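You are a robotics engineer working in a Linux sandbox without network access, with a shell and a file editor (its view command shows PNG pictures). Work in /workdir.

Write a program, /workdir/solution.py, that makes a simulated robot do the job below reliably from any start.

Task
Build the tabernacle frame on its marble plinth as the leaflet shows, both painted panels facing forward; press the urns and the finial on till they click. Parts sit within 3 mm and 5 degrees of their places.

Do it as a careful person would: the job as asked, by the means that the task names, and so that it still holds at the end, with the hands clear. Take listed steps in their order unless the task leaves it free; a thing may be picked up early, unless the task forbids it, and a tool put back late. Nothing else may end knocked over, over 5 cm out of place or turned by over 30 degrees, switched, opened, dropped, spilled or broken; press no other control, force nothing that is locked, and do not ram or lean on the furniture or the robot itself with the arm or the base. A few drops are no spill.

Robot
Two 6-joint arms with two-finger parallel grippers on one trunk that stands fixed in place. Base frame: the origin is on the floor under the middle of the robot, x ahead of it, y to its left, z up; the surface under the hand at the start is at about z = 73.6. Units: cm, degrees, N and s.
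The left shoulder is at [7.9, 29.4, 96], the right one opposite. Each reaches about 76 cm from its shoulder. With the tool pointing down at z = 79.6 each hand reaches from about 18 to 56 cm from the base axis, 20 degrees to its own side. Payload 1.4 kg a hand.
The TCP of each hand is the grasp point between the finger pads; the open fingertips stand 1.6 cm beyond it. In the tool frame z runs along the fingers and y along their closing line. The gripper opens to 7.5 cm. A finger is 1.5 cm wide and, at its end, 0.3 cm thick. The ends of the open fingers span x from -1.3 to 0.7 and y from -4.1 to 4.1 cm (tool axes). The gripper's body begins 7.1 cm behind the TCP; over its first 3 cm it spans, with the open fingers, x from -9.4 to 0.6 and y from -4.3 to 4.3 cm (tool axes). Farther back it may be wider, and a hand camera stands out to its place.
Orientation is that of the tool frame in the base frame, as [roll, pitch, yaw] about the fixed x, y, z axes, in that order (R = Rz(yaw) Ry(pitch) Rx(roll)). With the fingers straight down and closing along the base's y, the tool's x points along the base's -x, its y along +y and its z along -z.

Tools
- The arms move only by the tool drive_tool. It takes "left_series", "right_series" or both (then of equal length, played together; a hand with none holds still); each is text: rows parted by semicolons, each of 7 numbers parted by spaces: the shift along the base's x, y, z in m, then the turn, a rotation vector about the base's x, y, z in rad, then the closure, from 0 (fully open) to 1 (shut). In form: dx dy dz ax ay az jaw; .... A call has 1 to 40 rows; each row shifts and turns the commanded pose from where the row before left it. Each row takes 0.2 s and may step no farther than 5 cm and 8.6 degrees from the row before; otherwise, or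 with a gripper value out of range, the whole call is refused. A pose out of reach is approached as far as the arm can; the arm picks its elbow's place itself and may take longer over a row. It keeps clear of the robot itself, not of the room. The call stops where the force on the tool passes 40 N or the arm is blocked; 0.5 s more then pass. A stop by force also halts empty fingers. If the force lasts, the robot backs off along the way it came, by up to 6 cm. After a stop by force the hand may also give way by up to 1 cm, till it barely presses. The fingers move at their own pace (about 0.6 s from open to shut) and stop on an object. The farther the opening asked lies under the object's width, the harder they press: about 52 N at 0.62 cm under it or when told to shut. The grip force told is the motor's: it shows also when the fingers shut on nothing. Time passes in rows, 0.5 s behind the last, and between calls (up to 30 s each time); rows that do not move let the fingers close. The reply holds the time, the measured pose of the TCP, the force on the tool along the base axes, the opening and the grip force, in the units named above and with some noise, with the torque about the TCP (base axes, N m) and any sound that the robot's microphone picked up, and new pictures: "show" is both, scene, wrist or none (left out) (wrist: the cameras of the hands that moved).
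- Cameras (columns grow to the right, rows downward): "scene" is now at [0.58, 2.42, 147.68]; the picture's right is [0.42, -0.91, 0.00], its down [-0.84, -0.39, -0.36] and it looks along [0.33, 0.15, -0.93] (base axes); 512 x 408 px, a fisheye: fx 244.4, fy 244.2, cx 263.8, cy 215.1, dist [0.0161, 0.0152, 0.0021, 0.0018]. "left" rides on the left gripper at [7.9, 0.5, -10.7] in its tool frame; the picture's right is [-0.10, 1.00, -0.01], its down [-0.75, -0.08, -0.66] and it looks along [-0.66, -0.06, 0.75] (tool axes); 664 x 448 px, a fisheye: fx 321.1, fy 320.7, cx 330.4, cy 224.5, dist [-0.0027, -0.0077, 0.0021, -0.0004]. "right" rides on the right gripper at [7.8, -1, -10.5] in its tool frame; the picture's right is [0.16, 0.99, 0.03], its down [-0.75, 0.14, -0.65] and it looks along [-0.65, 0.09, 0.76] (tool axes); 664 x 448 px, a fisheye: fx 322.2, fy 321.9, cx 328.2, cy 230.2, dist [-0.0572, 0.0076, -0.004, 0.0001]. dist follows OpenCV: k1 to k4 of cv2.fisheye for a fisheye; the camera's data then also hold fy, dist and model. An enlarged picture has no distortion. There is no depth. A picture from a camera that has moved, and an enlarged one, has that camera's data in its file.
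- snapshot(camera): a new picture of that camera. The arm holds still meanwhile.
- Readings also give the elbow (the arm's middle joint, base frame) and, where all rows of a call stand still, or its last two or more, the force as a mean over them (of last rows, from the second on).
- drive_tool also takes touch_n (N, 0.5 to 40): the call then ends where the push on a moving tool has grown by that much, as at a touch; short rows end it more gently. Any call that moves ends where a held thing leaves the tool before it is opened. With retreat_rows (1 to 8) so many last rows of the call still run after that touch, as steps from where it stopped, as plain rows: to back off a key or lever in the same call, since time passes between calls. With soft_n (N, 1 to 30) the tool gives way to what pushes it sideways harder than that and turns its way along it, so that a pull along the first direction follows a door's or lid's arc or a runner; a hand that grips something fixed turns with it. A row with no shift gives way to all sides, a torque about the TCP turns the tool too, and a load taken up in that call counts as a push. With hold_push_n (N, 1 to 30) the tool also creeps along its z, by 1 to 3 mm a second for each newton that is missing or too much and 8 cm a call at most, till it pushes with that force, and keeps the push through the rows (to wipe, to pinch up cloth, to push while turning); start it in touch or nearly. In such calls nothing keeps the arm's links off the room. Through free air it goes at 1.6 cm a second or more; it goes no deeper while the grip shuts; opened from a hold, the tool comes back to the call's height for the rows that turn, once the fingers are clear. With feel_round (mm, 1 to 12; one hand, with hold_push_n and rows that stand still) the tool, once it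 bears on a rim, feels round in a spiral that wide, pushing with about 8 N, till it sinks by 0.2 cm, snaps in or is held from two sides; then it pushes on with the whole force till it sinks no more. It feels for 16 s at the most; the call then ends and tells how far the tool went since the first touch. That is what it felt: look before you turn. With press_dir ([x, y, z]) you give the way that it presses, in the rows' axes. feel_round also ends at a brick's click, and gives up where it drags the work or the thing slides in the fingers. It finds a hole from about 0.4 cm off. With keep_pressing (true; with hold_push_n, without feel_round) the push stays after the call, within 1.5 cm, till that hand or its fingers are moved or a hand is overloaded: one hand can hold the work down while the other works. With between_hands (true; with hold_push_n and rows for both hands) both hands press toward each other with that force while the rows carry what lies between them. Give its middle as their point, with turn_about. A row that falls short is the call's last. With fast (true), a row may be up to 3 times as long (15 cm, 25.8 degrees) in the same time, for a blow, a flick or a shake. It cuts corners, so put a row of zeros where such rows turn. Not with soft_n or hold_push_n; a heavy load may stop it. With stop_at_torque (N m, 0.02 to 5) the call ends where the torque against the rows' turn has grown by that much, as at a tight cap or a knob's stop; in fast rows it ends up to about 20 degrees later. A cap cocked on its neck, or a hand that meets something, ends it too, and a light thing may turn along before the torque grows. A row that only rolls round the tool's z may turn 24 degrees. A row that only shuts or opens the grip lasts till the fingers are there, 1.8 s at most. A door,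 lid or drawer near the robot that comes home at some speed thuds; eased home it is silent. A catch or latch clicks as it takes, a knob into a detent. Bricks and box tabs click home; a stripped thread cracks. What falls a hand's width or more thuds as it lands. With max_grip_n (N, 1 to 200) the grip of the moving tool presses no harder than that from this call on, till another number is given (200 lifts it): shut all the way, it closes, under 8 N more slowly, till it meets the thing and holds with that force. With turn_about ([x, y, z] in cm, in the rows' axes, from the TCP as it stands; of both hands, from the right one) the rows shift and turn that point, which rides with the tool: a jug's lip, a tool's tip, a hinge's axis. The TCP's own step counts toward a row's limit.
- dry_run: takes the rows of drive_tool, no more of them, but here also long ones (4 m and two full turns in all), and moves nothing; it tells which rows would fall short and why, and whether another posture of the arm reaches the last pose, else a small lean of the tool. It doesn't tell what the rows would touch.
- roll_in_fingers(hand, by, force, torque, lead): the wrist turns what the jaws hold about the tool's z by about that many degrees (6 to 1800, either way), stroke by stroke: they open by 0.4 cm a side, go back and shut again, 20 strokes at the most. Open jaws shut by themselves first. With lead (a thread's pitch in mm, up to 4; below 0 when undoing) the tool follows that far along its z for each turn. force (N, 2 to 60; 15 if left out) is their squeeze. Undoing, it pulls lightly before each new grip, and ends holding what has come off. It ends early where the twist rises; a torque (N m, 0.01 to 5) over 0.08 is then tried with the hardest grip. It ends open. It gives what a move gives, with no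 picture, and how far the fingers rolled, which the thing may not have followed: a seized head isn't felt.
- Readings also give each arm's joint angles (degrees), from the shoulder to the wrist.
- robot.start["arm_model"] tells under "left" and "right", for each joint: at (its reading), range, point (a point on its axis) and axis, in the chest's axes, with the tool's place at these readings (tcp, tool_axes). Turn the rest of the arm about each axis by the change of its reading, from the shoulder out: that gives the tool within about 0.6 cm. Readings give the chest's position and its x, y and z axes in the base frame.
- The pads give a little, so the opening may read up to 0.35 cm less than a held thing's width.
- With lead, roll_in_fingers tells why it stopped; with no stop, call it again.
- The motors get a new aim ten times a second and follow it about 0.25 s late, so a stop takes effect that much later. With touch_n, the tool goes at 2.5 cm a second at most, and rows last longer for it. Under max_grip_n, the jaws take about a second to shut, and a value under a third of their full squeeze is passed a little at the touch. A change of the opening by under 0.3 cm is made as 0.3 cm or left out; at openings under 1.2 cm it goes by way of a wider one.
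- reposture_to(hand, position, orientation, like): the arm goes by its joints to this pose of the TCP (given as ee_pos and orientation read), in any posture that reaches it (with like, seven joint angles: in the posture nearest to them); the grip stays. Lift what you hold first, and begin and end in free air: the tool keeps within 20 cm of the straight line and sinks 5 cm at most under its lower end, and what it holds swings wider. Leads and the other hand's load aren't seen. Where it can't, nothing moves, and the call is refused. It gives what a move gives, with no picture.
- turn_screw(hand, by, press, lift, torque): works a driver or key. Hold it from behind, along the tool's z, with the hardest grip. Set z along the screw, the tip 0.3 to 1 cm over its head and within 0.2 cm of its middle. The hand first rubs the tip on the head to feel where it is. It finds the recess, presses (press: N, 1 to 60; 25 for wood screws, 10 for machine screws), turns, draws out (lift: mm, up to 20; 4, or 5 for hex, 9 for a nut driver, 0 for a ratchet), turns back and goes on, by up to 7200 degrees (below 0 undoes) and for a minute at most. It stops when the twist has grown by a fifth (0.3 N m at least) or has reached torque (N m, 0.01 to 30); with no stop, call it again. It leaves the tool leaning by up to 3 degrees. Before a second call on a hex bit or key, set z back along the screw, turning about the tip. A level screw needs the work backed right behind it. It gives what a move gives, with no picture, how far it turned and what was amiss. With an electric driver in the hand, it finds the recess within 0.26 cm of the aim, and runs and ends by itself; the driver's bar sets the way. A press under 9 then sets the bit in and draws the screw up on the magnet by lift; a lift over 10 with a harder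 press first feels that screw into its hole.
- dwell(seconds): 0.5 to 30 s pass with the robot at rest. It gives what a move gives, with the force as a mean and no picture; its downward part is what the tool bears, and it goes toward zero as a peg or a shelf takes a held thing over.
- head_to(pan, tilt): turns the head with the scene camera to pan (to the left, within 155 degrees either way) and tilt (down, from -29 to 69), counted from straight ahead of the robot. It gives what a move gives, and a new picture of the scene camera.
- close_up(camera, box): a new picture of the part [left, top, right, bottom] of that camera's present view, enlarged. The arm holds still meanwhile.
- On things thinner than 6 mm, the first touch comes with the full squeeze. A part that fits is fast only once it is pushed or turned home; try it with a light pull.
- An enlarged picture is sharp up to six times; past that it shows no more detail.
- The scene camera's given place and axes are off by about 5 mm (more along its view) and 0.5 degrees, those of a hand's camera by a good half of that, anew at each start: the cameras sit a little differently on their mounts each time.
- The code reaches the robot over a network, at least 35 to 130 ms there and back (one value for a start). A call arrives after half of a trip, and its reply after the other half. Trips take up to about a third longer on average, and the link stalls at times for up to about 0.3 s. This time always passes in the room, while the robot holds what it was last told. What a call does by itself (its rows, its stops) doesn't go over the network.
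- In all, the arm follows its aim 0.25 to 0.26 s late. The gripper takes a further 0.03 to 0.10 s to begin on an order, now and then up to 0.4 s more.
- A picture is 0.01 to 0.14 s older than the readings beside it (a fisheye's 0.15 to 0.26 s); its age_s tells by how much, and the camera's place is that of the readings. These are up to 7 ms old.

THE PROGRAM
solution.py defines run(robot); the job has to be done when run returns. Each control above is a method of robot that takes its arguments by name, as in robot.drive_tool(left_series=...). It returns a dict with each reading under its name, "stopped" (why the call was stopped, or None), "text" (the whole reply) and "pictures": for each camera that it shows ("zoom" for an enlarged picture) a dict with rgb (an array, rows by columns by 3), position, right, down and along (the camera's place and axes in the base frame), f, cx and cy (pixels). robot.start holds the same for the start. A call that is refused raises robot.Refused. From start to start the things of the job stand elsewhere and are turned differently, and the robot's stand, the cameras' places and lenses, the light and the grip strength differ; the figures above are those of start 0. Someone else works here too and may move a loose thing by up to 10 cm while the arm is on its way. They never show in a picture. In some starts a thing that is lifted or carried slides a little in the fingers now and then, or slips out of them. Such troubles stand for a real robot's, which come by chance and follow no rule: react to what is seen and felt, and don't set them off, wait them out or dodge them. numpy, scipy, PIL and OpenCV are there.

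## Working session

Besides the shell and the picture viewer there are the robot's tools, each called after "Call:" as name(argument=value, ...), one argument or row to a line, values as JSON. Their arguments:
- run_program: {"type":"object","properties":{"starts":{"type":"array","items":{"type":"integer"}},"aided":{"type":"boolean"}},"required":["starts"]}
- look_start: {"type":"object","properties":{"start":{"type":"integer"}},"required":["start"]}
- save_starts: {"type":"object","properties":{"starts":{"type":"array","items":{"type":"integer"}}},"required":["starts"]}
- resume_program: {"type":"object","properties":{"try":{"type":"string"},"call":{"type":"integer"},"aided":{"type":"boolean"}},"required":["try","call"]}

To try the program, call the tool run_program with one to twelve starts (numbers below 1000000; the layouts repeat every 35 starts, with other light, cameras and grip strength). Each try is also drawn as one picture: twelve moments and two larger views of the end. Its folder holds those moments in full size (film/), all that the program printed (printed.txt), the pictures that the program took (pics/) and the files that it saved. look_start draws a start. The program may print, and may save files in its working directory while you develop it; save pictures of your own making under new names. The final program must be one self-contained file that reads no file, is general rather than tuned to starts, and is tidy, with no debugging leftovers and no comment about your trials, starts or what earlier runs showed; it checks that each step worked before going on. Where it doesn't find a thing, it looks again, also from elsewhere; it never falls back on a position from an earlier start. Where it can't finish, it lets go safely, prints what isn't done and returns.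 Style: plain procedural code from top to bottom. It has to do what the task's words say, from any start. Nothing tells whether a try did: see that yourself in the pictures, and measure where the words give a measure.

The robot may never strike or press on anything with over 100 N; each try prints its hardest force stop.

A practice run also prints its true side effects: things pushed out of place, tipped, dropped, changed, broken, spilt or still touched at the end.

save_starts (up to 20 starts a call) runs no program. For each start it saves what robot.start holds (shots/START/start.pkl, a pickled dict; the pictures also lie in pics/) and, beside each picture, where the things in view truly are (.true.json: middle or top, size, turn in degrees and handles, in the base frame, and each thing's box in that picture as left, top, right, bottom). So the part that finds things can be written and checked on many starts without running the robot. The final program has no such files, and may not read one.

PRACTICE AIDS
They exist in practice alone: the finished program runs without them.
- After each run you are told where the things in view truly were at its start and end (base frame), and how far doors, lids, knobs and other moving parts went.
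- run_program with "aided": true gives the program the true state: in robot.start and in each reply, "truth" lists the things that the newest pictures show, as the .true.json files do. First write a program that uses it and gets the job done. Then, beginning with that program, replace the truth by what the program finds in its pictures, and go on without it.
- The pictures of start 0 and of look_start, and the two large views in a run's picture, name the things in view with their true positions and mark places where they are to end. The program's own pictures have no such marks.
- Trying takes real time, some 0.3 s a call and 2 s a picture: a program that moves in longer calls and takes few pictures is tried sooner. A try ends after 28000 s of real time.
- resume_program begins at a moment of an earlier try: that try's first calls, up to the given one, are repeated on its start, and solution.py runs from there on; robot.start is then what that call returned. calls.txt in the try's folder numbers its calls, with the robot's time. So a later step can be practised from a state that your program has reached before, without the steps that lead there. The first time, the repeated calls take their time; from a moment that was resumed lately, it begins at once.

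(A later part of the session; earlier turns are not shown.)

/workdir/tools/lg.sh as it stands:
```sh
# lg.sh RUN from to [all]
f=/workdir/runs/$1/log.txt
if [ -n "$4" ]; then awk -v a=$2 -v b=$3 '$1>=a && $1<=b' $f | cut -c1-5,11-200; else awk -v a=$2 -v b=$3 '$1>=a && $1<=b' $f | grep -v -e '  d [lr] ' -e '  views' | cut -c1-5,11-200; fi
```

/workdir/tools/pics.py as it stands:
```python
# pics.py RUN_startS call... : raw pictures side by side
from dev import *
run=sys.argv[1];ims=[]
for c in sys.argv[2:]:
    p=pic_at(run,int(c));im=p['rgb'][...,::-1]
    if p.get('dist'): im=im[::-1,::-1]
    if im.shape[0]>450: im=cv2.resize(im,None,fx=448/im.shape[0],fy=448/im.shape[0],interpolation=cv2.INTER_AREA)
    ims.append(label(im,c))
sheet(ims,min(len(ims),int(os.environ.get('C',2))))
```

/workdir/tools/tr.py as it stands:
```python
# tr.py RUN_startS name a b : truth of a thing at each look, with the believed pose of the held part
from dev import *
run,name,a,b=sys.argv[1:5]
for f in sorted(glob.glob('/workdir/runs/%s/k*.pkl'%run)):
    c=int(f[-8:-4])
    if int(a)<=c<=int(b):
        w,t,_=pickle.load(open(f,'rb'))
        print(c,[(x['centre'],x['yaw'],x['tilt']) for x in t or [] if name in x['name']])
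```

View /workdir/v/a.png

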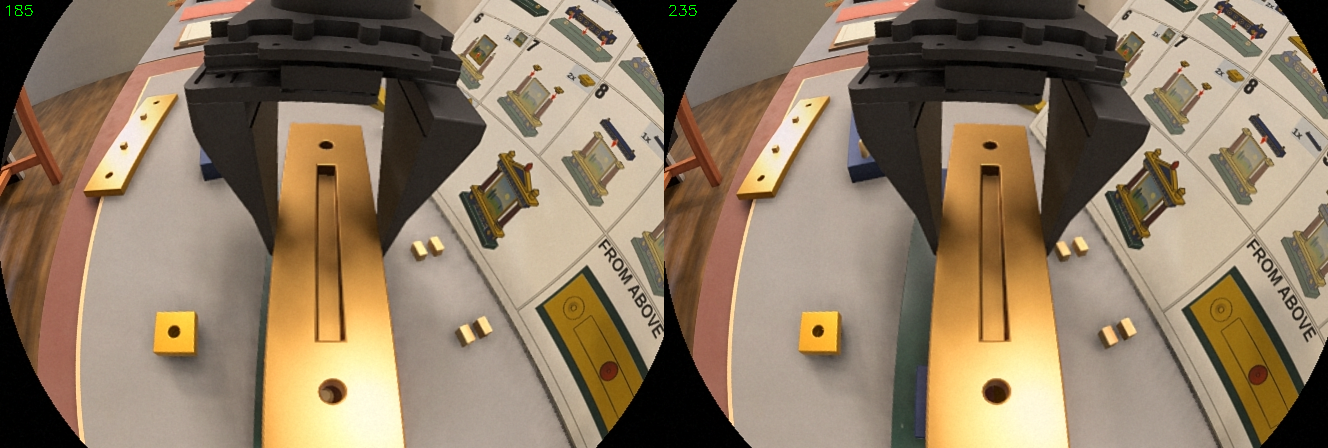

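```bash
cd /workdir && cat src/30_camera.py; cat tools/seatstat.py
```

```text
# ---------------------------------------------------------------- pictures

# Brightness and two hues; the hues weigh more, as shadows leave them alone.
TONES = np.float32([[0.22, 0.22, 0.22], [1.0, -1.0, 0.0], [0.5, 0.5, -1.0]]).T


def camera_pose(picture):
    axes = np.stack([picture['right'], picture['down'], picture['along']], 1)
    return pose(Rotation.from_matrix(axes).as_matrix(), picture['position'])


def make_view(picture, camera, balls=np.zeros((0, 4))):
    """A picture made ready for fitting. The camera is a dict that holds its pose; the balls stand for the arms."""
    rgb = cv2.GaussianBlur(picture['rgb'].astype(np.float32), (0, 0), 0.8) + 30
    return {'camera': camera, 'balls': balls, 'size': np.array(rgb.shape[1::-1]), 'dist': picture.get('dist'),
            'focal': np.array([picture['f'], picture.get('fy', picture['f'])]),
            'centre': np.array([picture['cx'], picture['cy']]) - 0.5, 'rgb': rgb, 'tones': np.log(rgb) @ TONES}


def mosaic(tiles, focal=950):
    """One picture from enlarged pictures that share their camera's axes."""
    corners = np.array([(np.outer((0, 1), t['rgb'].shape[1::-1]) - [t['cx'], t['cy']]) * focal / t['f'] for t in tiles])
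    low = corners[:, 0].min(0)
    size = (corners[:, 1].max(0) - low).astype(int)
    total = np.zeros((size[1], size[0], 4), np.float32)
    for tile, corner in zip(tiles, corners[:, 0] - low):
        ratio = focal / tile['f']
        feather = np.outer(*(np.bartlett(n) for n in tile['rgb'].shape[:2]))[..., None]
        total += cv2.warpAffine(np.dstack([tile['rgb'] * feather, feather]).astype(np.float32),
                                np.c_[ratio * np.eye(2), corner + (ratio - 1) / 2], size)
    return dict(tiles[0], rgb=total[..., :3] / np.maximum(total[..., 3:], 1e-9), f=focal, cx=-low[0], cy=-low[1])


def eye_of(view):
    return view['camera']['pose'][:3, 3]


def lens_stretch(view, off):
    return 1 + sum(k * np.minimum(off, 1.3) ** (2 * n + 2) for n, k in enumerate(view['dist']))


def project(view, points):
    local = moved(inverse(view['camera']['pose']), points)
    if view['dist'] is None:
        flat = local[..., :2] / np.maximum(local[..., 2:], 1e-3)
    else:
        off = np.arctan2(length(local[..., :2]), local[..., 2])
        flat = unit(local[..., :2]) * (off * lens_stretch(view, off))[..., None]
    return view['centre'] + view['focal'] * flat


def sight_lines(view, pixels):
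    flat = (np.asarray(pixels) - view['centre']) / view['focal']
    if view['dist'] is not None:
        off = bent = length(flat)
        for _ in range(4):
            off = bent / lens_stretch(view, off)
        flat = unit(flat) * np.tan(np.minimum(off, 1.5))[..., None]
    return unit(flat @ view['camera']['pose'][:3, :2].T + view['camera']['pose'][:3, 2])


def on_level(view, pixels, z):
    """Where the sight lines through the pixels meet a height."""
    lines = sight_lines(view, pixels)
    return eye_of(view) + lines * (z - eye_of(view)[2]) / np.minimum(lines[..., 2:], -0.01)


def in_frame(view, pixels, border=3):
    inside = ((pixels > border) & (pixels < view['size'] - 1 - border)).all(-1)
    if view['dist'] is not None:
        inside &= length((pixels - view['centre']) / view['focal']) < 0.98
    return inside


def sample(image, pixels):
    flat = pixels.reshape(-1, 2).astype(np.float32)
    padded = np.resize(flat, (len(flat) // 1024 + 1, 1024, 2)) if len(flat) else np.zeros((1, 1, 2), np.float32)
    values = cv2.remap(image, padded, None, cv2.INTER_LINEAR, borderMode=cv2.BORDER_REPLICATE)
    return values.reshape(-1, *image.shape[2:])[:len(flat)].reshape(pixels.shape[:-1] + image.shape[2:])


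def hidden(eye, points, things, balls):
    """Which of the points have one of the things or balls between them and the eye."""
    far = length(points - eye)
    rays = (points - eye) / far[:, None]

    def shadowed(spheres):
        middles, radii = spheres[:, :3] - eye, spheres[:, 3]
        depth = rays @ middles.T
        return (dot(middles, middles) - depth ** 2 < radii ** 2) & (depth - radii < far[:, None]) & (depth > -radii)

    covered = shadowed(balls[length(balls[:, :3] - eye) > balls[:, 3] + 1.5] + [0, 0, 0, 0.2]).any(1)
    spheres = np.array([[*middle_of(thing), thing['shape']['radius']] for thing in things]).reshape(-1, 4)
    for thing, near in zip(things, shadowed(spheres).T):
        near = np.flatnonzero(near & ~covered)
        if len(near):
            normals, offsets = thing['shape']['planes'][..., :3], thing['shape']['planes'][..., 3]
            outside = normals @ ((eye - thing['pose'][:3, 3]) @ thing['pose'][:3, :3]) + offsets
            rate = normals @ (rays[near] @ thing['pose'][:3, :3]).T + 1e-12
            meet = -outside[..., None] / rate
            enter = np.where(rate < 0, meet, 0.0).max(1)
            leave = np.where(rate > 0, meet, np.inf).min(1)
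            covered[near] = (np.minimum(leave, far[near]) - enter > 0.08).any(0)
    return covered


def middle_of(thing):
    return moved(thing['pose'], thing['shape']['middle'])


def visible(view, points, things):
    """The numbers of those points that a view shows."""
    keep = np.flatnonzero(in_frame(view, project(view, points)))
    return keep[~hidden(eye_of(view), points[keep], things, view['balls'])] if len(keep) else keep


def contour(thing, eye):
    """Points, tangents and weights of the edges that a thing turns to an eye, and the way out of its outline."""
    eye = moved(inverse(thing['pose']), eye)
    point, tangent, first, second, bevel = np.split(thing['shape']['edges'], [3, 6, 9, 12], 1)
    sight = unit(eye - point)
    facing = np.sort([dot(first, sight), dot(second, sight)], 0)
    between, across = unit(first + second), unit(np.cross(tangent, sight))
    outline = facing[0] < 0
    across = across * (np.sign(dot(across, between)) * outline)[:, None]
    point = point + bevel * np.where(outline[:, None], across, between)
    bend = dot(first, second)
    weight = np.where(outline | (bend > 0.999), 1.0, 0.3 * (bend < 0.75)) * (facing[1] > 0.12)
    in_shade = np.minimum(first @ thing['pose'][2, :3], second @ thing['pose'][2, :3]) < -0.9
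    weight *= np.where((np.abs(facing[0]) < 0.06) | in_shade, 0.3, 1)
    points, tangents, weights, ways_out = [point], [tangent], [weight], [across]
    centre, radius, outward, upward = np.split(thing['shape']['flanks'], [3, 4, 5], 1)
    level = (eye - centre) * [1, 1, 0]
    cosine = (radius - upward * (eye - centre)[:, 2:] / outward) / length(level)[:, None]
    for side in (-1, 1):
        out = cosine * unit(level) + side * np.sqrt(np.maximum(1 - cosine ** 2, 0)) * np.cross(Z, unit(level))
        points.append(centre + radius * out)
        tangents.append(outward * Z - upward * out)
        weights.append(1.0 * (np.abs(cosine[:, 0]) < 0.9))
        ways_out.append(outward * out + upward * Z)
    weights = np.concatenate(weights)
    shown, axes = np.flatnonzero(weights), thing['pose'][:3, :3]
    return (moved(thing['pose'], np.vstack(points)[shown]), np.vstack(tangents)[shown] @ axes.T, weights[shown],
            np.vstack(ways_out)[shown] @ axes.T)


def seen_contour(view, thing, things):
    found = contour(thing, eye_of(view))
    keep = visible(view, found[0], things)
    return [column[keep] for column in found]


def seen_skin(view, thing, things):
    """Points and paints of the surface that a view shows."""
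    skin = thing['shape']['skin']
    points, normals = moved(thing['pose'], skin[:, :3]), skin[:, 3:6] @ thing['pose'][:3, :3].T
    facing = np.flatnonzero((dot(normals, unit(eye_of(view) - points)) > 0.3) & (skin[:, 6] != PLAIN))
    keep = facing[visible(view, points[facing], things)]
    return points[keep], skin[keep, 6].astype(int)


def pixel_normals(view, points, tangents):
    pixels = project(view, points)
    along = unit(project(view, points + 0.01 * tangents) - pixels)
    return pixels, along[:, ::-1] * [1, -1]


def edge_candidates(view, pixels, normals, reach, count=4):
    """Offsets along each normal at which the picture has an edge running the right way, and their strengths."""
    steps = np.arange(-reach - 2, reach + 3)
    along = normals[:, ::-1] * [1, -1]
    line = pixels[:, None] + steps[:, None] * normals[:, None]
    before, on, after = (sample(view['rgb'], line + k * along[:, None]) for k in (-1.5, 0, 1.5))
    profile = (before + on + after) / 3
    slope = (profile[:, 2:] - profile[:, :-2]) / 2
    left, peak, right, sideways = (length(change / profile[:, 2:-2] @ TONES) for change in
                                   (slope[:, :-2], slope[:, 1:-1], slope[:, 2:], (after - before)[:, 2:-2] / 3))
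    vertex = 0.5 * (right - left) / np.maximum(2 * peak - left - right, 1e-6)
    strength = np.where((np.abs(vertex) < 0.75) & (peak > 0.012) & (peak > 1.5 * sideways), peak, 0)
    strength[:, 1:][strength[:, :-1] > 0] = 0
    offset = steps[2:-2] + vertex * (strength > 0)
    top = np.argsort(-strength, 1)[:, :count]
    return np.take_along_axis(offset, top, 1), np.take_along_axis(strength, top, 1)


def edge_field(view, blur):
    """Edge directions as doubled angles, nearly independent of contrast."""
    fields = view.setdefault('fields', {})
    if blur not in fields:
        gx, gy = (cv2.Sobel(view['tones'], cv2.CV_32F, 1 - k, k, scale=1 / 8) for k in range(2))
        xx, yy, xy = dot(gx, gx), dot(gy, gy), dot(gx, gy)
        fields[blur] = cv2.GaussianBlur(np.dstack([xx - yy, 2 * xy]) / (xx + yy + 0.03 ** 2)[..., None], (0, 0), blur)
    return fields[blur]


def best_shift(view, found, blur, reach):
    """How well a contour covers the edges when best shifted, by up to so many pixels, and that shift."""
    points, tangents, weights = (column[::len(column) // 300 + 1] for column in found[:3])
    pixels, normals = pixel_normals(view, points, tangents)
    doubled = np.stack([normals[:, 0] ** 2 - normals[:, 1] ** 2, 2 * normals[:, 0] * normals[:, 1]], 1)
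    count = int(reach / blur) + 1
    shifts = blur * np.mgrid[-count:count + 1, -count:count + 1].reshape(2, -1).T
    scores = np.einsum('snk,nk->s', sample(edge_field(view, blur), pixels + shifts[:, None]), doubled * weights[:, None])
    scores = scores / (weights.sum() + 5) - 1e-4 * length(shifts)
    return scores.max(), shifts[scores.argmax()]


def best(entries):
    return max(entries, key=lambda entry: entry[0])
import glob,re,sys,numpy as np
np.set_printoptions(precision=2,suppress=True,linewidth=200)
vec=lambda t:[np.array(x.split(),float) for x in re.findall(r'\[([^\]]*)\]',t)]
R=[]
for d in sorted(sum([glob.glob('/workdir/runs/%s_start*'%a) for a in sys.argv[1:]],[])):
    cur=None
    for l in open(d+'/log.txt'):
        t=l[11:].strip()
        if t.startswith('=='): cur=dict(run=d.split('/')[-1],kind=t.split()[1],tries=[],low=None,c=l[:4],tilt=t.split()[-1])
        elif not cur: continue
        elif t.startswith('views'): cur['views']=t.count('array(')
        elif t.startswith('hov'): v=vec(t);cur['hov']=v[0]+v[1];cur['sight']=np.radians(float(t.split()[-1]));cur['new']=True
        elif t.startswith(('low','wig')):
            cur['low']=vec(t)[0]
            if cur['new']: cur['tries'].append((cur['hov'],cur['low']));cur['new']=False
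        elif t.startswith('>>'): cur=None
        elif t.startswith('seen') and cur['low'] is not None: R.append(cur);cur=None
def sc(r,v): c,s=np.cos(r['sight']),np.sin(r['sight']);return np.array([c*v[0]+s*v[1],-s*v[0]+c*v[1]])
for nv in (1,2):
    e=np.array([sc(r,r['low']) for r in R if r['views']==nv]);print(nv,len(e),'mean',e.mean(0),'sd',e.std(0),'tries',np.bincount([len(r['tries']) for r in R if r['views']==nv]))
for k in dict.fromkeys(r['kind'] for r in R):
    rs=[r for r in R if r['kind']==k];e=np.array([sc(r,r['low']) for r in rs]);print('%10s'%k,len(e),'mean',e.mean(0),'sd',e.std(0),'tries',np.bincount([len(r['tries']) for r in rs])[1:])
for r in R:
    if len(r['tries'])>3: print(r['run'],r['c'],r['kind'],r['views'],r['tilt'],'end',sc(r,r['low']),'hovs',*[sc(r,h) for h,_ in r['tries']])
```

```bash
cd /workdir/tools && bash lg.sh 033_start26 565 620 | cut -c1-150 | head -120; python tr.py 033_start26 urn 575 620;  python tr.py 033_start26 cornice 575 620
```

```text
 565    look right [21. 57. 53. 61. 92. 65.] m0.67 d0.45 a0.20
 568    look right [21. 64. 51. 58. 92. 65.] m0.79 d0.38 a0.17
 575    look right [21. 62. 49. 62. 92. 64.] m0.81 d0.39 a0.16
 576    held urn m0.85 [0.01 0.12 0.18] [-0.29 -1.32 -1.08] w 2.08
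 579    look right [ 70.  62.  41. -16. 152.   6.] m0.97 d0.27 a0.11
 579    held urn m0.79 [0. 0. 0.] [-0.  0. -0.] w 2.08
 581    look right [ 70.  64.  43. -19. 153.   7.] m0.96 d0.22 a0.17
 581    held urn m0.77 [-0.  0. -0.] [-0. -0. -0.] w 2.08
 583    look right [ 70.  64.  43. -19. 153.   7.] m0.94 d0.26 a0.21
 583    held urn m0.77 [-0.02  0.04  0.05] [-0.11 -0.38 -0.18] w 2.08
 583      hov [0.08 0.02 0.  ] [-0.16  0.12  0.02] [-0.1 -0.2  0.4] sight 13
 585    look right [ 70.  65.  43. -19. 153.   7.] m0.92 d0.21 a0.30
 585    held urn m0.70 [0. 0. 0.] [-0.  0. -0.] w 2.08
 585      hov [0.08 0.02 0.  ] [ 0.14 -0.04 -0.45] [-0.4 -0.2  0.2] sight 13
 587    look right [ 70.  64.  43. -18. 153.   8.] m0.95 d0.19 a0.23
 587    held urn m0.74 [ 0.  0. -0.] [-0. -0. -0.] w 2.07
 587      hov [0.08 0.02 0.  ] [ 0.06 -0.08  0.08] [-0.  -0.1  0.2] sight 13
 589    look right [ 70.  64.  42. -17. 153.   8.] m0.95 d0.23 a0.21
 589    held urn m0.78 [-0.  0.  0.] [-0. -0.  0.] w 2.08
 589      hov [0.08 0.02 0.  ] [ 0.06 -0.02  0.42] [ 0.4 -0.   0.1] sight 13
 590      low 0.06 [0.22 0.23 0.82] [ 1.9 -0.6  0.1] [1. 1. 2.]
 593    look right [ 70.  65.  41. -17. 153.   8.] m0.96 d0.17 a0.23
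 593    held urn m0.73 [-0.  0. -0.] [0. 0. 0.] w 2.07
 593      hov [0.23 0.05 0.  ] [0.   0.02 0.  ] [-0.  -0.1  0.1] sight 13
 594      low 0.06 [0.36 0.23 0.8 ] [ 1.6 -0.8 -0. ] [3. 8. 2.]
 597    look right [ 70.  65.  41. -16. 154.   8.] m0.93 d0.19 a0.28
 597    held urn m0.90 [-0.37  0.05  0.33] [-0.21  7.38 -0.24] w 2.07
 597      hov [0.04 0.16 0.  ] [ 0.04 -0.12 -0.37] [-1.5  7.6  0.1] sight 13
 599    look right [ 70.  66.  47. -37. 154.  -3.] m0.96 d0.14 a0.21
 600    held urn m0.68 [ 0.2  -0.   -0.24] [-0.07 -0.99 -0.45] w 2.07
 600      hov [0.04 0.16 0.  ] [-0.17 -0.08  0.27] [0.2 0.9 0.1] sight 13
 602    look right [ 70.  66.  47. -38. 154.  -4.] m0.96 d0.13 a0.28
 603    held urn m0.68 [-0.  0. -0.] [-0. -0. -0.] w 2.07
 603      hov [0.04 0.16 0.  ] [-0.07 -0.06 -0.14] [-0.   0.5  0. ] sight 13
 604      low 0.06 [-0.04  0.23  0.8 ] [1.1 0.1 0.1] [-1. -1.  2.]
 607    look right [ 70.  66.  49. -40. 154.  -5.] m0.96 d0.14 a0.26
 608    held urn m0.69 [ 0. -0.  0.] [-0.  0.  0.] w 2.07
 608      hov [-0.08 -0.02  0.  ] [ 0.06 -0.1   0.41] [ 0.  -0.2 -0.1] sight 13
 610    look right [ 70.  66.  49. -40. 155.  -5.] m0.95 d0.11 a0.29
 611    held urn m0.64 [-0.  0. -0.] [-0. -0. -0.] w 2.07
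 611      hov [-0.08 -0.02  0.  ] [-0.04 -0.05 -0.02] [-0.   0.1 -0. ] sight 13
 612      low 0.06 [-0.07 -0.    0.38] [ 0.1  0.  -0. ] [-1. -2.  1.]
 613      low -0.40 [-0.04  0.05  0.19] [ 0.9 -0.2  0. ] [2. 6. 1.]
 617    look right [ 74.  63.  60. -52. 158.  -7.] m0.55 d0.00 a0.00
 618     seen [ 0.02 -0.15 -0.16 -0.14] [ 0.03 -0.01  0.  ] [0.05 0.19 0.  ] 2
 618  >> Setback: the urn has fallen off
575 [([51.5, -9.3, 79.2], 63.0, 85)]
579 [([45.7, 26.7, 102.0], 166.0, 1)]
581 [([45.0, 27.4, 99.1], 167.0, 1)]
583 [([45.2, 27.1, 98.8], 166.0, 1)]
585 [([45.5, 26.9, 98.3], 166.0, 1)]
587 [([45.5, 26.9, 98.8], 166.0, 1)]
589 [([45.5, 26.9, 99.2], 166.0, 1)]
593 [([45.6, 27.0, 98.7], 167.0, 1)]
597 [([45.4, 27.0, 98.2], 167.0, 1)]
599 [([45.2, 27.0, 99.0], 166.0, 5)]
602 [([45.3, 27.0, 98.6], 167.0, 5)]
607 [([45.3, 26.8, 99.2], 167.0, 6)]
610 [([45.2, 26.9, 98.7], 167.0, 5)]
617 [([40.1, 26.4, 97.1], 167.0, 21)]
575 [([46.2, 19.1, 95.7], -83.0, 0)]
579 [([46.2, 19.1, 95.7], -83.0, 0)]
581 [([46.2, 19.1, 95.7], -83.0, 0)]
583 [([46.2, 19.1, 95.7], -83.0, 0)]
585 [([46.2, 19.1, 95.7], -83.0, 0)]
587 [([46.2, 19.1, 95.7], -83.0, 0)]
589 [([46.2, 19.1, 95.7], -83.0, 0)]
593 [([46.2, 19.1, 95.7], -83.0, 0)]
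597 [([46.2, 19.1, 95.7], -83.0, 0)]
599 [([46.2, 19.1, 95.7], -83.0, 0)]
602 [([46.2, 19.1, 95.7], -83.0, 0)]
607 [([46.2, 19.2, 95.7], -83.0, 0)]
610 [([46.2, 19.2, 95.7], -83.0, 0)]
617 [([41.2, 18.6, 95.2], -87.0, 21)]
```

```bash
cd /workdir/tools && bash lg.sh 033_start26 556 566 | cut -c1-150; bash lg.sh 033_start26 592 618 all | grep -v views| cut -c1-150 ; python pics.py 033_start26 583 597 610 617
```

```text
 556      press 9 [ 0.09  0.08 -0.18] [ 0.1  0.2 -0.3] [-1.  -0.4 10.2]
 557      press 12 [ 0.06  0.05 -0.25] [ 0.2  0.3 -0.3] [-2.9  1.1 11.9]
 558     ! None ['heard: snap']
 558      press 15 [-0.06  0.09 -0.42] [ 0.3  0.6 -0.3] [-2.2  1.1 16.2]
 562  dump urn
 563  == urn 20 right True w2.3 tilt 4 90
 565    look right [21. 57. 53. 61. 92. 65.] m0.67 d0.45 a0.20
 592        d r F 13 [0.16 0.04 0.01] miss [-0.01  0.08  0.01] 0.2 [1. 2. 1.] [ 70.  65.  41. -17. 153.   8.] 
 593    look right [ 70.  65.  41. -17. 153.   8.] m0.96 d0.17 a0.23
 593    held urn m0.73 [-0.  0. -0.] [0. 0. 0.] w 2.07
 593      hov [0.23 0.05 0.  ] [0.   0.02 0.  ] [-0.  -0.1  0.1] sight 13
 594        d r T 8 [-0.02  0.01 -1.24] miss [0.08 0.04 0.74] 1.8 [3. 8. 2.] [ 70.  65.  43. -21. 154.   8.] 
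 594      low 0.06 [0.36 0.23 0.8 ] [ 1.6 -0.8 -0. ] [3. 8. 2.]
 595        d r T 7 [ 0.02 -0.03  1.25] miss [ 0.04 -0.03 -0.25] 0.3 [-2. -6. -1.] [ 70.  65.  42. -19. 153.   8.] 
 596        d r F 13 [-0.19  0.11 -0.  ] miss [ 0.04 -0.11 -0.55] 0.8 [-3. -8. -1.] [ 70.  66.  41. -16. 154.   8.] 
 597    look right [ 70.  65.  41. -16. 154.   8.] m0.93 d0.19 a0.28
 597    held urn m0.90 [-0.37  0.05  0.33] [-0.21  7.38 -0.24] w 2.07
 597      hov [0.04 0.16 0.  ] [ 0.04 -0.12 -0.37] [-1.5  7.6  0.1] sight 13
 598        d r F 13 [-0.31 -0.28  0.18] miss [-0.02  0.03  0.54] 1.0 [-1. -2.  1.] [ 70.  66.  47. -36. 155.  -3.] 
 599    look right [ 70.  66.  47. -37. 154.  -3.] m0.96 d0.14 a0.21
 600    held urn m0.68 [ 0.2  -0.   -0.24] [-0.07 -0.99 -0.45] w 2.07
 600      hov [0.04 0.16 0.  ] [-0.17 -0.08  0.27] [0.2 0.9 0.1] sight 13
 601        d r F 13 [ 0.05 -0.02 -0.13] miss [ 0.07 -0.02 -0.26] 0.1 [1. 2. 1.] [ 70.  66.  47. -38. 154.  -4.] 
 602    look right [ 70.  66.  47. -38. 154.  -4.] m0.96 d0.13 a0.28
 603    held urn m0.68 [-0.  0. -0.] [-0. -0. -0.] w 2.07
 603      hov [0.04 0.16 0.  ] [-0.07 -0.06 -0.14] [-0.   0.5  0. ] sight 13
 604        d r T 8 [-0.05  0.02 -1.1 ] miss [-0.03  0.03  0.73] 1.2 [-1. -1.  2.] [ 70.  67.  48. -41. 154.  -4.] 
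 604      low 0.06 [-0.04  0.23  0.8 ] [1.1 0.1 0.1] [-1. -1.  2.]
 605        d r T 7 [0.06 0.   1.24] miss [-0.03  0.02 -0.17] 0.2 [-1. -4. -1.] [ 70.  67.  47. -39. 154.  -4.] 
 606        d r F 13 [-0.12 -0.19 -0.01] miss [ 0.06 -0.07  0.36] 0.3 [-0. -1.  1.] [ 70.  66.  48. -40. 154.  -5.] 
 607    look right [ 70.  66.  49. -40. 154.  -5.] m0.96 d0.14 a0.26
 608    held urn m0.69 [ 0. -0.  0.] [-0.  0.  0.] w 2.07
 608      hov [-0.08 -0.02  0.  ] [ 0.06 -0.1   0.41] [ 0.  -0.2 -0.1] sight 13
 609        d r F 13 [-0.06  0.05 -0.27] miss [-0.06  0.03 -0.14] 0.2 [ 0. -2.  1.] [ 70.  66.  49. -40. 155.  -5.] 
 610    look right [ 70.  66.  49. -40. 155.  -5.] m0.95 d0.11 a0.29
 611    held urn m0.64 [-0.  0. -0.] [-0. -0. -0.] w 2.07
 611      hov [-0.08 -0.02  0.  ] [-0.04 -0.05 -0.02] [-0.   0.1 -0. ] sight 13
 612        d r T 8 [-0.03  0.01 -1.2 ] miss [0.05 0.04 0.32] 0.2 [-1. -2.  1.] [ 70.  67.  49. -42. 155.  -5.] 
 612      low 0.06 [-0.07 -0.    0.38] [ 0.1  0.  -0. ] [-1. -2.  1.]
 613        d r T 5 [-0.    0.01 -0.46] miss [0.06 0.04 0.58] 1.0 [2. 6. 1.] [ 70.  67.  49. -43. 154.  -5.] 
 613      low -0.40 [-0.04  0.05  0.19] [ 0.9 -0.2  0. ] [2. 6. 1.]
 614        d r F 4 [0.06 0.04 0.58] miss [0.   0.   0.03] 0.6 [-1. -3.  0.] [ 70.  67.  50. -44. 154.  -4.] 
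 615        d r F 3 [0. 0. 0.] miss [-0.01 -0.04 -0.06] 0.6 [-1. -5.  1.] [ 70.  67.  50. -44. 154.  -5.] 
 616        d r F 8 [-4.47 -0.41 -0.52] miss [ 0.26  0.2  -0.43] 0.5 [ 1.  5. -1.] [ 74.  63.  60. -52. 158.  -7.] 
 617    look right [ 74.  63.  60. -52. 158.  -7.] m0.55 d0.00 a0.00
 618     seen [ 0.02 -0.15 -0.16 -0.14] [ 0.03 -0.01  0.  ] [0.05 0.19 0.  ] 2
 618  >> Setback: the urn has fallen off
```

View /workdir/v/a.png

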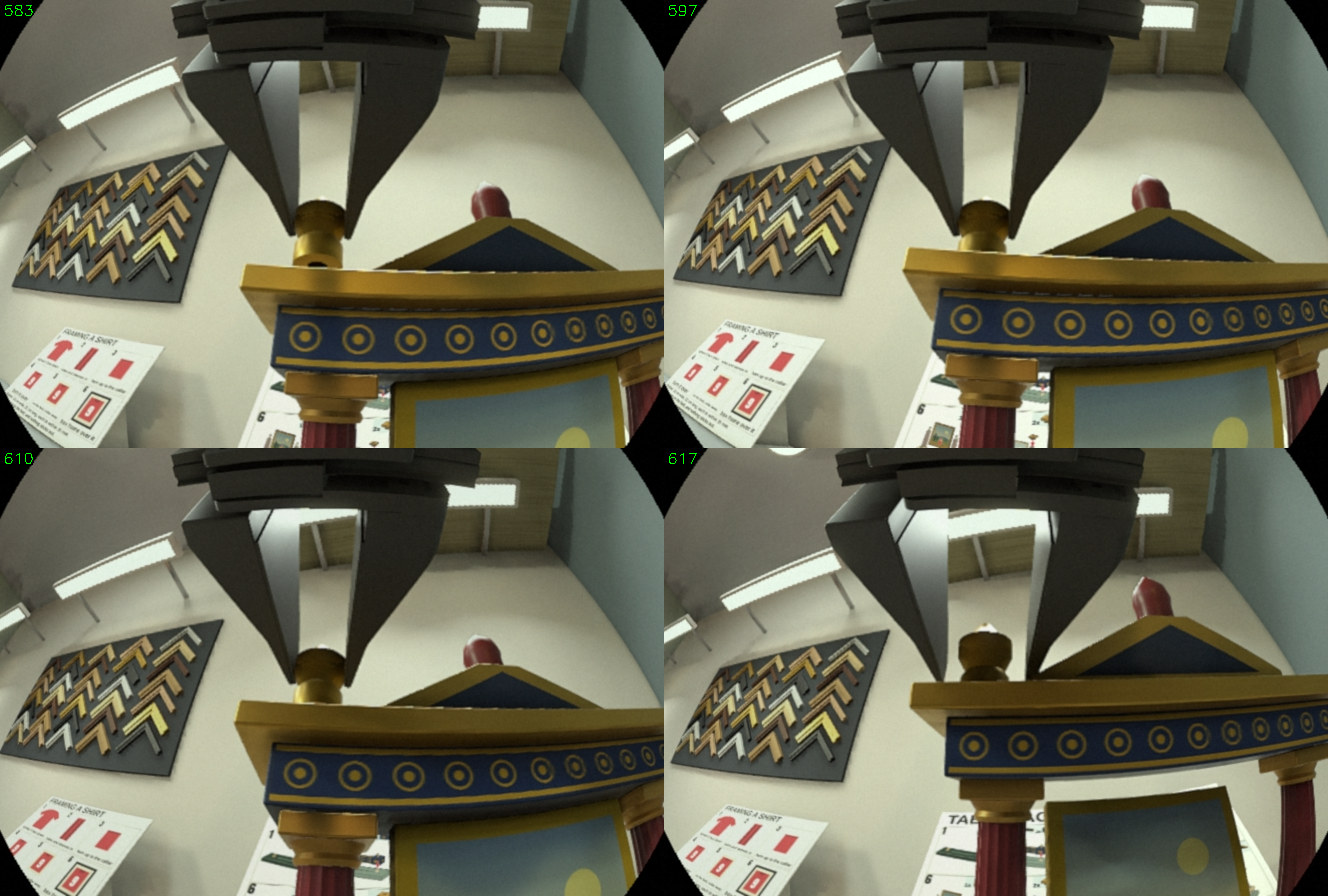

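```bash
cd /workdir/tools && bash lg.sh 033_start32 318 368 | cut -c1-150; python tr.py 033_start32 landscape 320 400
```

```text
 319    look right [-23.   2. 149. -25.  54. -84.] m0.82 d0.05 a0.05
 319  == landscape 8 right True w0.9 tilt 20 20
 322    look right [-6. 35. 83. 42. 97. 16.] m0.89 d0.09 a0.01
 324    look right [-7. 42. 81. 38. 97. 17.] m0.91 d0.13 a0.10
 331    look right [-7. 40. 77. 44. 97. 17.] m0.91 d0.08 a0.07
 332    held landscape m0.96 [0.02 0.02 0.  ] [-0.26 -0.25 -0.14] w 0.85
 335    look right [ 30.  46.  54.  71.  73. -60.] m0.86 d0.14 a0.13
 336    held landscape m0.93 [-0.  0. -0.] [-0.  0. -0.] w 0.85
 338    look right [ 31.  46.  59.  66.  73. -60.] m0.87 d0.10 a0.15
 339    held landscape m0.90 [-0.  0. -0.] [0. 0. 0.] w 0.85
 341    look right [ 30.  45.  60.  65.  74. -60.] m0.86 d0.08 a0.15
 342    held landscape m0.94 [-0.  0. -0.] [-0. -0. -0.] w 0.85
 342      hov [0. 0. 0.] [0.18 0.06 0.56] [ 0.1 -0.4  0.2] sight 99
 344    look right [ 30.  45.  61.  64.  74. -60.] m0.88 d0.07 a0.14
 345    held landscape m0.90 [-0.  0. -0.] [ 0.  0. -0.] w 0.85
 345      hov [0. 0. 0.] [ 0.06 -0.11  0.1 ] [-0.1 -0.  -0.1] sight 99
 347    look right [ 30.  45.  61.  64.  74. -60.] m0.87 d0.09 a0.16
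 348    held landscape m0.93 [-0. -0. -0.] [-0. -0.  0.] w 0.85
 348      hov [0. 0. 0.] [ 0.   -0.11 -0.19] [-0.   0.1 -0.1] sight 99
 350    look right [ 30.  45.  61.  64.  74. -60.] m0.88 d0.11 a0.13
 351    held landscape m0.92 [ 0. -0.  0.] [-0. -0. -0.] w 0.85
 351      hov [0. 0. 0.] [ 0.05 -0.12 -0.06] [0.  0.  0.1] sight 99
 352      low -0.05 [ 0.1  -0.07  0.68] [ 0.1 -0.2  0. ] [7. 4. 6.]
 355    look right [ 31.  46.  60.  64.  74. -60.] m0.86 d0.08 a0.17
 356    held landscape m0.88 [-0. -0. -0.] [-0. -0.  0.] w 0.85
 356      hov [-0.02  0.16  0.  ] [0.02 0.16 0.16] [-0.  -0.1  0.2] sight 99
 358    look right [ 31.  46.  61.  64.  74. -59.] m0.87 d0.12 a0.15
 359    held landscape m0.90 [-0. -0. -0.] [ 0. -0. -0.] w 0.85
 359      hov [-0.02  0.16  0.  ] [ 0.01 -0.04 -0.24] [-0.1  0.2 -0.2] sight 99
 360      low -0.05 [-0.07  0.04  0.07] [-0.   0.1 -0.2] [3. 2. 0.]
 361      low -0.40 [-0.05  0.11  0.03] [ 0.1  0.  -0.1] [3. 2. 2.]
 365    look right [ 29.  44.  57.  70.  74. -61.] m0.80 d0.12 a0.19
 366     seen [ 0.27  0.13 -0.14 -0.05] [ 0.02 -0.11 -0.01] [1.13 0.08 0.62] 2
 366  >> Setback: the landscape has fallen off
322 [([52.8, -36.7, 81.2], 156.0, 0)]
324 [([52.8, -36.7, 81.2], 156.0, 0)]
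331 [([52.7, -36.9, 84.6], 156.0, 0)]
335 [([47.2, -5.5, 90.3], -88.0, 1)]
338 [([46.5, -4.6, 87.6], -87.0, 1)]
341 [([47.0, -5.0, 88.0], -87.0, 1)]
344 [([46.9, -5.2, 87.5], -88.0, 1)]
347 [([46.9, -5.2, 87.2], -88.0, 0)]
350 [([46.9, -5.2, 87.3], -87.0, 0)]
355 [([46.9, -4.8, 87.6], -87.0, 1)]
358 [([46.9, -5.0, 87.1], -88.0, 1)]
365 [([46.4, -5.0, 86.2], -88.0, 4)]
378 [([46.9, -5.0, 86.2], -88.0, 0)]
381 [([46.9, -5.0, 86.2], -88.0, 0)]
384 [([46.9, -5.0, 86.2], -88.0, 0)]
387 [([46.9, -5.0, 86.2], -88.0, 0)]
390 [([46.9, -5.0, 86.2], -88.0, 0)]
393 [([46.9, -5.0, 86.2], -88.0, 0)]
395 [([46.9, -5.0, 86.2], -88.0, 0)]
```

```bash
cd /workdir/tools && bash lg.sh 033_start32 359 367 all | cut -c1-150; python pics.py 033_start32 358 365 359 366
```

```text
 359    views [array([ 0.84, 44.28]), array([ 0.93, 83.54])] [0.84 0.82] 2
 359    held landscape m0.90 [-0. -0. -0.] [ 0. -0. -0.] w 0.85
 359      hov [-0.02  0.16  0.  ] [ 0.01 -0.04 -0.24] [-0.1  0.2 -0.2] sight 99
 360        d r T 7 [ 0.02  0.04 -0.98] miss [-0.06 -0.08  0.12] 0.1 [3. 2. 0.] [ 30.  46.  63.  62.  74. -59.] 
 360      low -0.05 [-0.07  0.04  0.07] [-0.   0.1 -0.2] [3. 2. 0.]
 361        d r T 5 [-0.    0.   -0.35] miss [-0.05 -0.03  0.43] 0.2 [3. 2. 2.] [ 31.  46.  63.  61.  74. -59.] 
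 361      low -0.40 [-0.05  0.11  0.03] [ 0.1  0.  -0.1] [3. 2. 2.]
 362        d r F 4 [-0.05 -0.03  0.43] miss [ 0.01 -0.01  0.02] 0.0 [-3. -1. -2.] [ 30.  46.  63.  61.  74. -59.] 
 363        d r F 3 [0. 0. 0.] miss [ 0.1   0.02 -0.01] 0.1 [2. 2. 0.] [ 30.  46.  63.  61.  74. -59.] 
 364        d r F 8 [ 0.05 -1.56  4.21] miss [-0.05 -0.08 -0.22] 0.1 [-1. -0. -2.] [ 29.  43.  58.  69.  74. -61.] 
 365    look right [ 29.  44.  57.  70.  74. -61.] m0.80 d0.12 a0.19
 366     seen [ 0.27  0.13 -0.14 -0.05] [ 0.02 -0.11 -0.01] [1.13 0.08 0.62] 2
 366  >> Setback: the landscape has fallen off
 367        d r F 25 [-19.8  -17.49  44.  ] miss [0.01 0.09 0.4 ] 0.7 [0. 1. 2.] [ 17. -34.  74.  50.  91.  -1.] 
```

View /workdir/v/a.png

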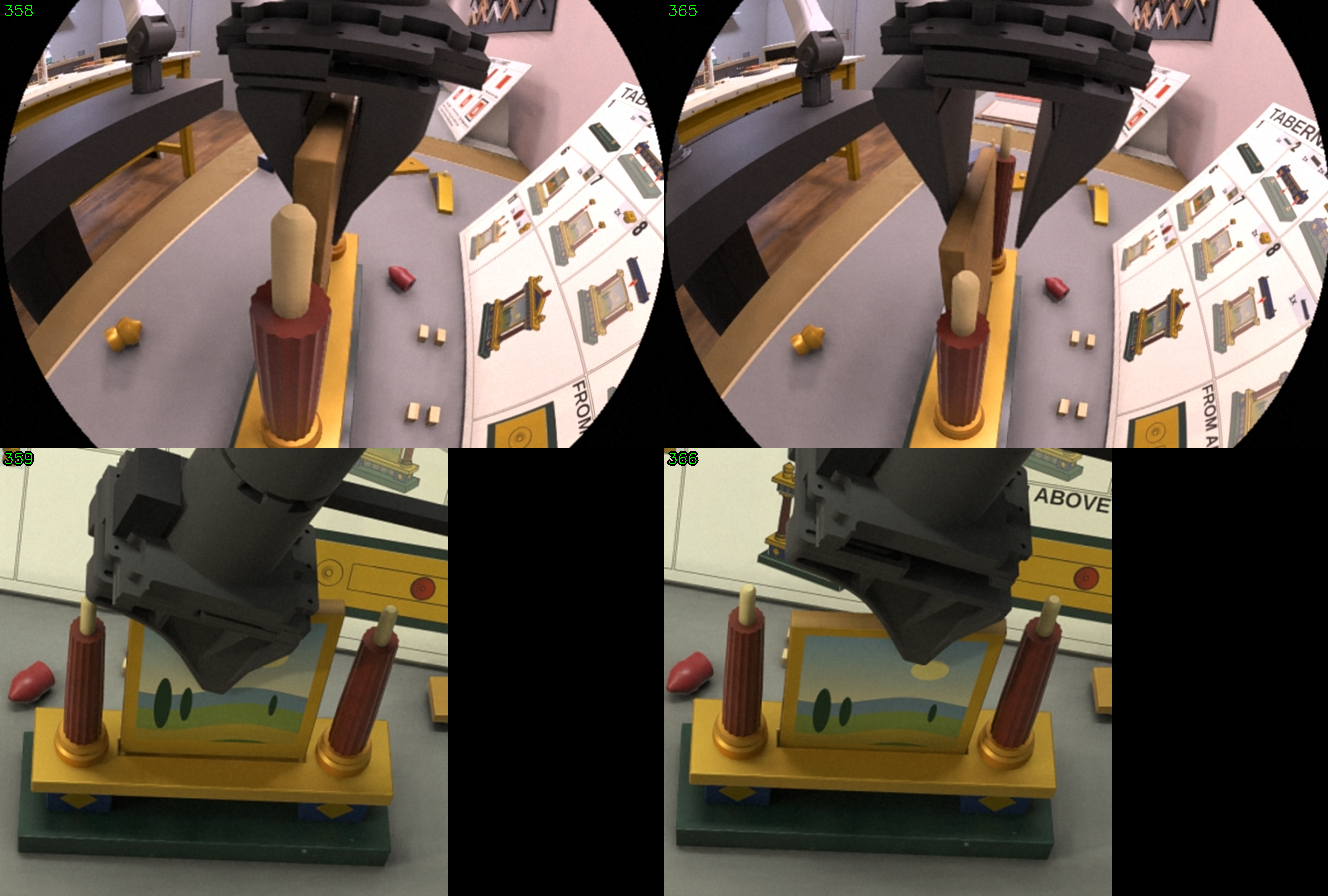

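```bash
cd /workdir/tools && python seatstat.py 033 | cut -c1-330; bash lg.sh 033_start20 205 300 | grep -e hov -e '==' -e low -e wig | cut -c1-100 | awk 'NR<14 || NR>44'; python tr.py 033_start20 pedestal 215 235 | cut -c1-90;  python tr.py 033_start20 plinth 215 218
```

```text
1 33 mean [ 0.08 -0.02] sd [0.16 0.08] tries [ 0 26  2  0  2  1  1  0  0  0  0  0  0  1]
2 82 mean [0.04 0.  ] sd [0.1  0.08] tries [ 0 68  4  4  3  1  0  0  1  1]
     apron 8 mean [-0.01  0.01] sd [0.11 0.04] tries [7 0 1]
  pedestal 16 mean [ 0.02 -0.01] sd [0.06 0.05] tries [11  1  0  1  1  0  0  0  1  0  0  0  1]
      sill 8 mean [ 0.02 -0.05] sd [0.07 0.15] tries [7 0 0 0 0 0 0 1]
      base 14 mean [-0.02 -0.02] sd [0.07 0.06] tries [13  0  0  0  1]
    column 15 mean [0.04 0.01] sd [0.08 0.08] tries [13  0  0  1  0  1]
 landscape 7 mean [0.11 0.05] sd [0.07 0.06] tries [4 3]
   capital 12 mean [ 0.03 -0.02] sd [0.07 0.06] tries [11  1]
    frieze 6 mean [-0.04 -0.  ] sd [0.05 0.09] tries [6]
   cornice 6 mean [0.   0.01] sd [0.06 0.03] tries [6]
  pediment 6 mean [0.2  0.04] sd [0.19 0.06] tries [4 1 1]
    finial 6 mean [ 0.25 -0.04] sd [0.15 0.07] tries [5 0 0 1]
       urn 11 mean [0.17 0.02] sd [0.12 0.12] tries [7 0 2 2]
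033_start20  221 pedestal 1 45 end [ 0.13 -0.13] hovs [ 0.02 -0.03] [ 0.13 -0.09] [0.04 0.23] [-0.18 -0.03] [-0.06 -0.23] [ 0.25 -0.02] [0.08 0.15] [ 0.1  -0.15] [-0.3  -0.21] [-0.07  0.13] [-0.25 -0.11] [0.02 0.24] [-0.02 -0.25]
033_start21   97 pedestal 2 0 end [-0.03  0.04] hovs [ 0.08 -0.03] [ 0.15 -0.  ] [0.07 0.21] [-0.07 -0.01] [ 0.04 -0.2 ] [0.18 0.02] [0.19 0.14] [ 0.17 -0.21] [-0.26  0.02]
033_start21  314 column 1 30 end [ 0.07 -0.16] hovs [-0.06  0.08] [0.22 0.04] [-0.09  0.16] [-0.17  0.04] [-0.05 -0.09] [0.42 0.04]
033_start21  694 finial 1 80 end [-0.01 -0.12] hovs [ 0.09 -0.01] [0.23 0.06] [0.16 0.1 ] [-0.15 -0.04]
033_start25  156 sill 2 0 end [ 0.01 -0.29] hovs [0.04 0.24] [0.28 0.26] [0.03 0.22] [-0.07  0.23] [-0.09  0.18] [0.38 0.28] [0.19 0.19] [0.02 0.09]
033_start26  563 urn 2 90 end [-0.03  0.06] hovs [ 0.14 -0.03] [0.24 0.02] [-0.01  0.1 ] [-0.13 -0.04]
033_start28  117 pedestal 2 20 end [ 0.02 -0.03] hovs [0.01 0.04] [ 0.24 -0.04] [-0.03  0.22] [-0.17  0.  ]
033_start28  287 column 1 30 end [-0.16 -0.06] hovs [0.02 0.05] [ 0.19 -0.05] [0.08 0.19] [-0.09 -0.06]
033_start31  128 pedestal 2 0 end [-0.01 -0.08] hovs [-0.01  0.15] [0.11 0.2 ] [-0.05  0.18] [-0.2   0.08] [-0.06 -0.08]
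033_start31  282 base 1 10 end [ 0.03 -0.13] hovs [0.04 0.04] [0.23 0.17] [0.11 0.18] [-0.08  0.07] [ 0.14 -0.09]
033_start31  823 urn 2 90 end [ 0.12 -0.18] hovs [0.06 0.09] [0.25 0.05] [0.11 0.12] [-0.03  0.02]
 207      hov [0. 0. 0.] [-0.1  -0.04 -0.28] [-0.3  0.3  0.1] sight -1
 210      hov [0. 0. 0.] [-0.09 -0.17 -0.21] [ 0.  -0.   0.3] sight -1
 213      hov [0. 0. 0.] [0.02 0.01 0.05] [0.  0.1 0.1] sight -1
 214      low 0.32 [0.05 0.08 0.96] [0.2 0.1 0. ] [-2. -2.  2.]
 215      wig      [-0.09  0.08  0.18] [0.1 0.4 0.2] [ 6. 11. -1.]
 216      low -0.40 [-0.07  0.03 -0.  ] [0.2 0.4 0.1] [-2. -2.  2.]
 221  == pedestal 15 right True w0.7 tilt 45 45
 240      hov [0. 0. 0.] [0.23 0.02 0.3 ] [ 0.1 -0.5 -0. ] sight 30
 242      hov [0. 0. 0.] [ 0.03 -0.02  0.01] [-0.   0.1 -0. ] sight 30
 243      low 0.32 [0.24 0.31 1.1 ] [ 0.8 -0.5 -0.1] [2. 2. 1.]
 246      hov [0.14 0.08 0.  ] [-0.04 -0.12 -0.27] [-0.3 -0.   0.4] sight 30
 248      hov [0.14 0.08 0.  ] [ 0.02 -0.09  0.12] [ 0.1 -0.  -0. ] sight 30
 249      low 0.32 [0.35 0.29 1.1 ] [ 0.7 -0.7 -0.1] [0. 1. 1.]
220 [([38.4, 15.2, 78.3], 88.0, 0), ([44.5, -33.0, 76.5], 21.0, 0)]
223 [([38.4, 15.2, 78.3], 88.0, 0), ([44.5, -33.0, 76.5], 21.0, 0)]
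226 [([38.4, 15.2, 78.3], 88.0, 0), ([44.5, -33.0, 76.5], 21.0, 0)]
231 [([38.4, 15.2, 78.3], 88.0, 0), ([44.3, -33.1, 79.4], 21.0, 1)]
235 [([38.4, 15.2, 78.3], 88.0, 0), ([53.7, 14.3, 82.4], 87.0, 1)]
```

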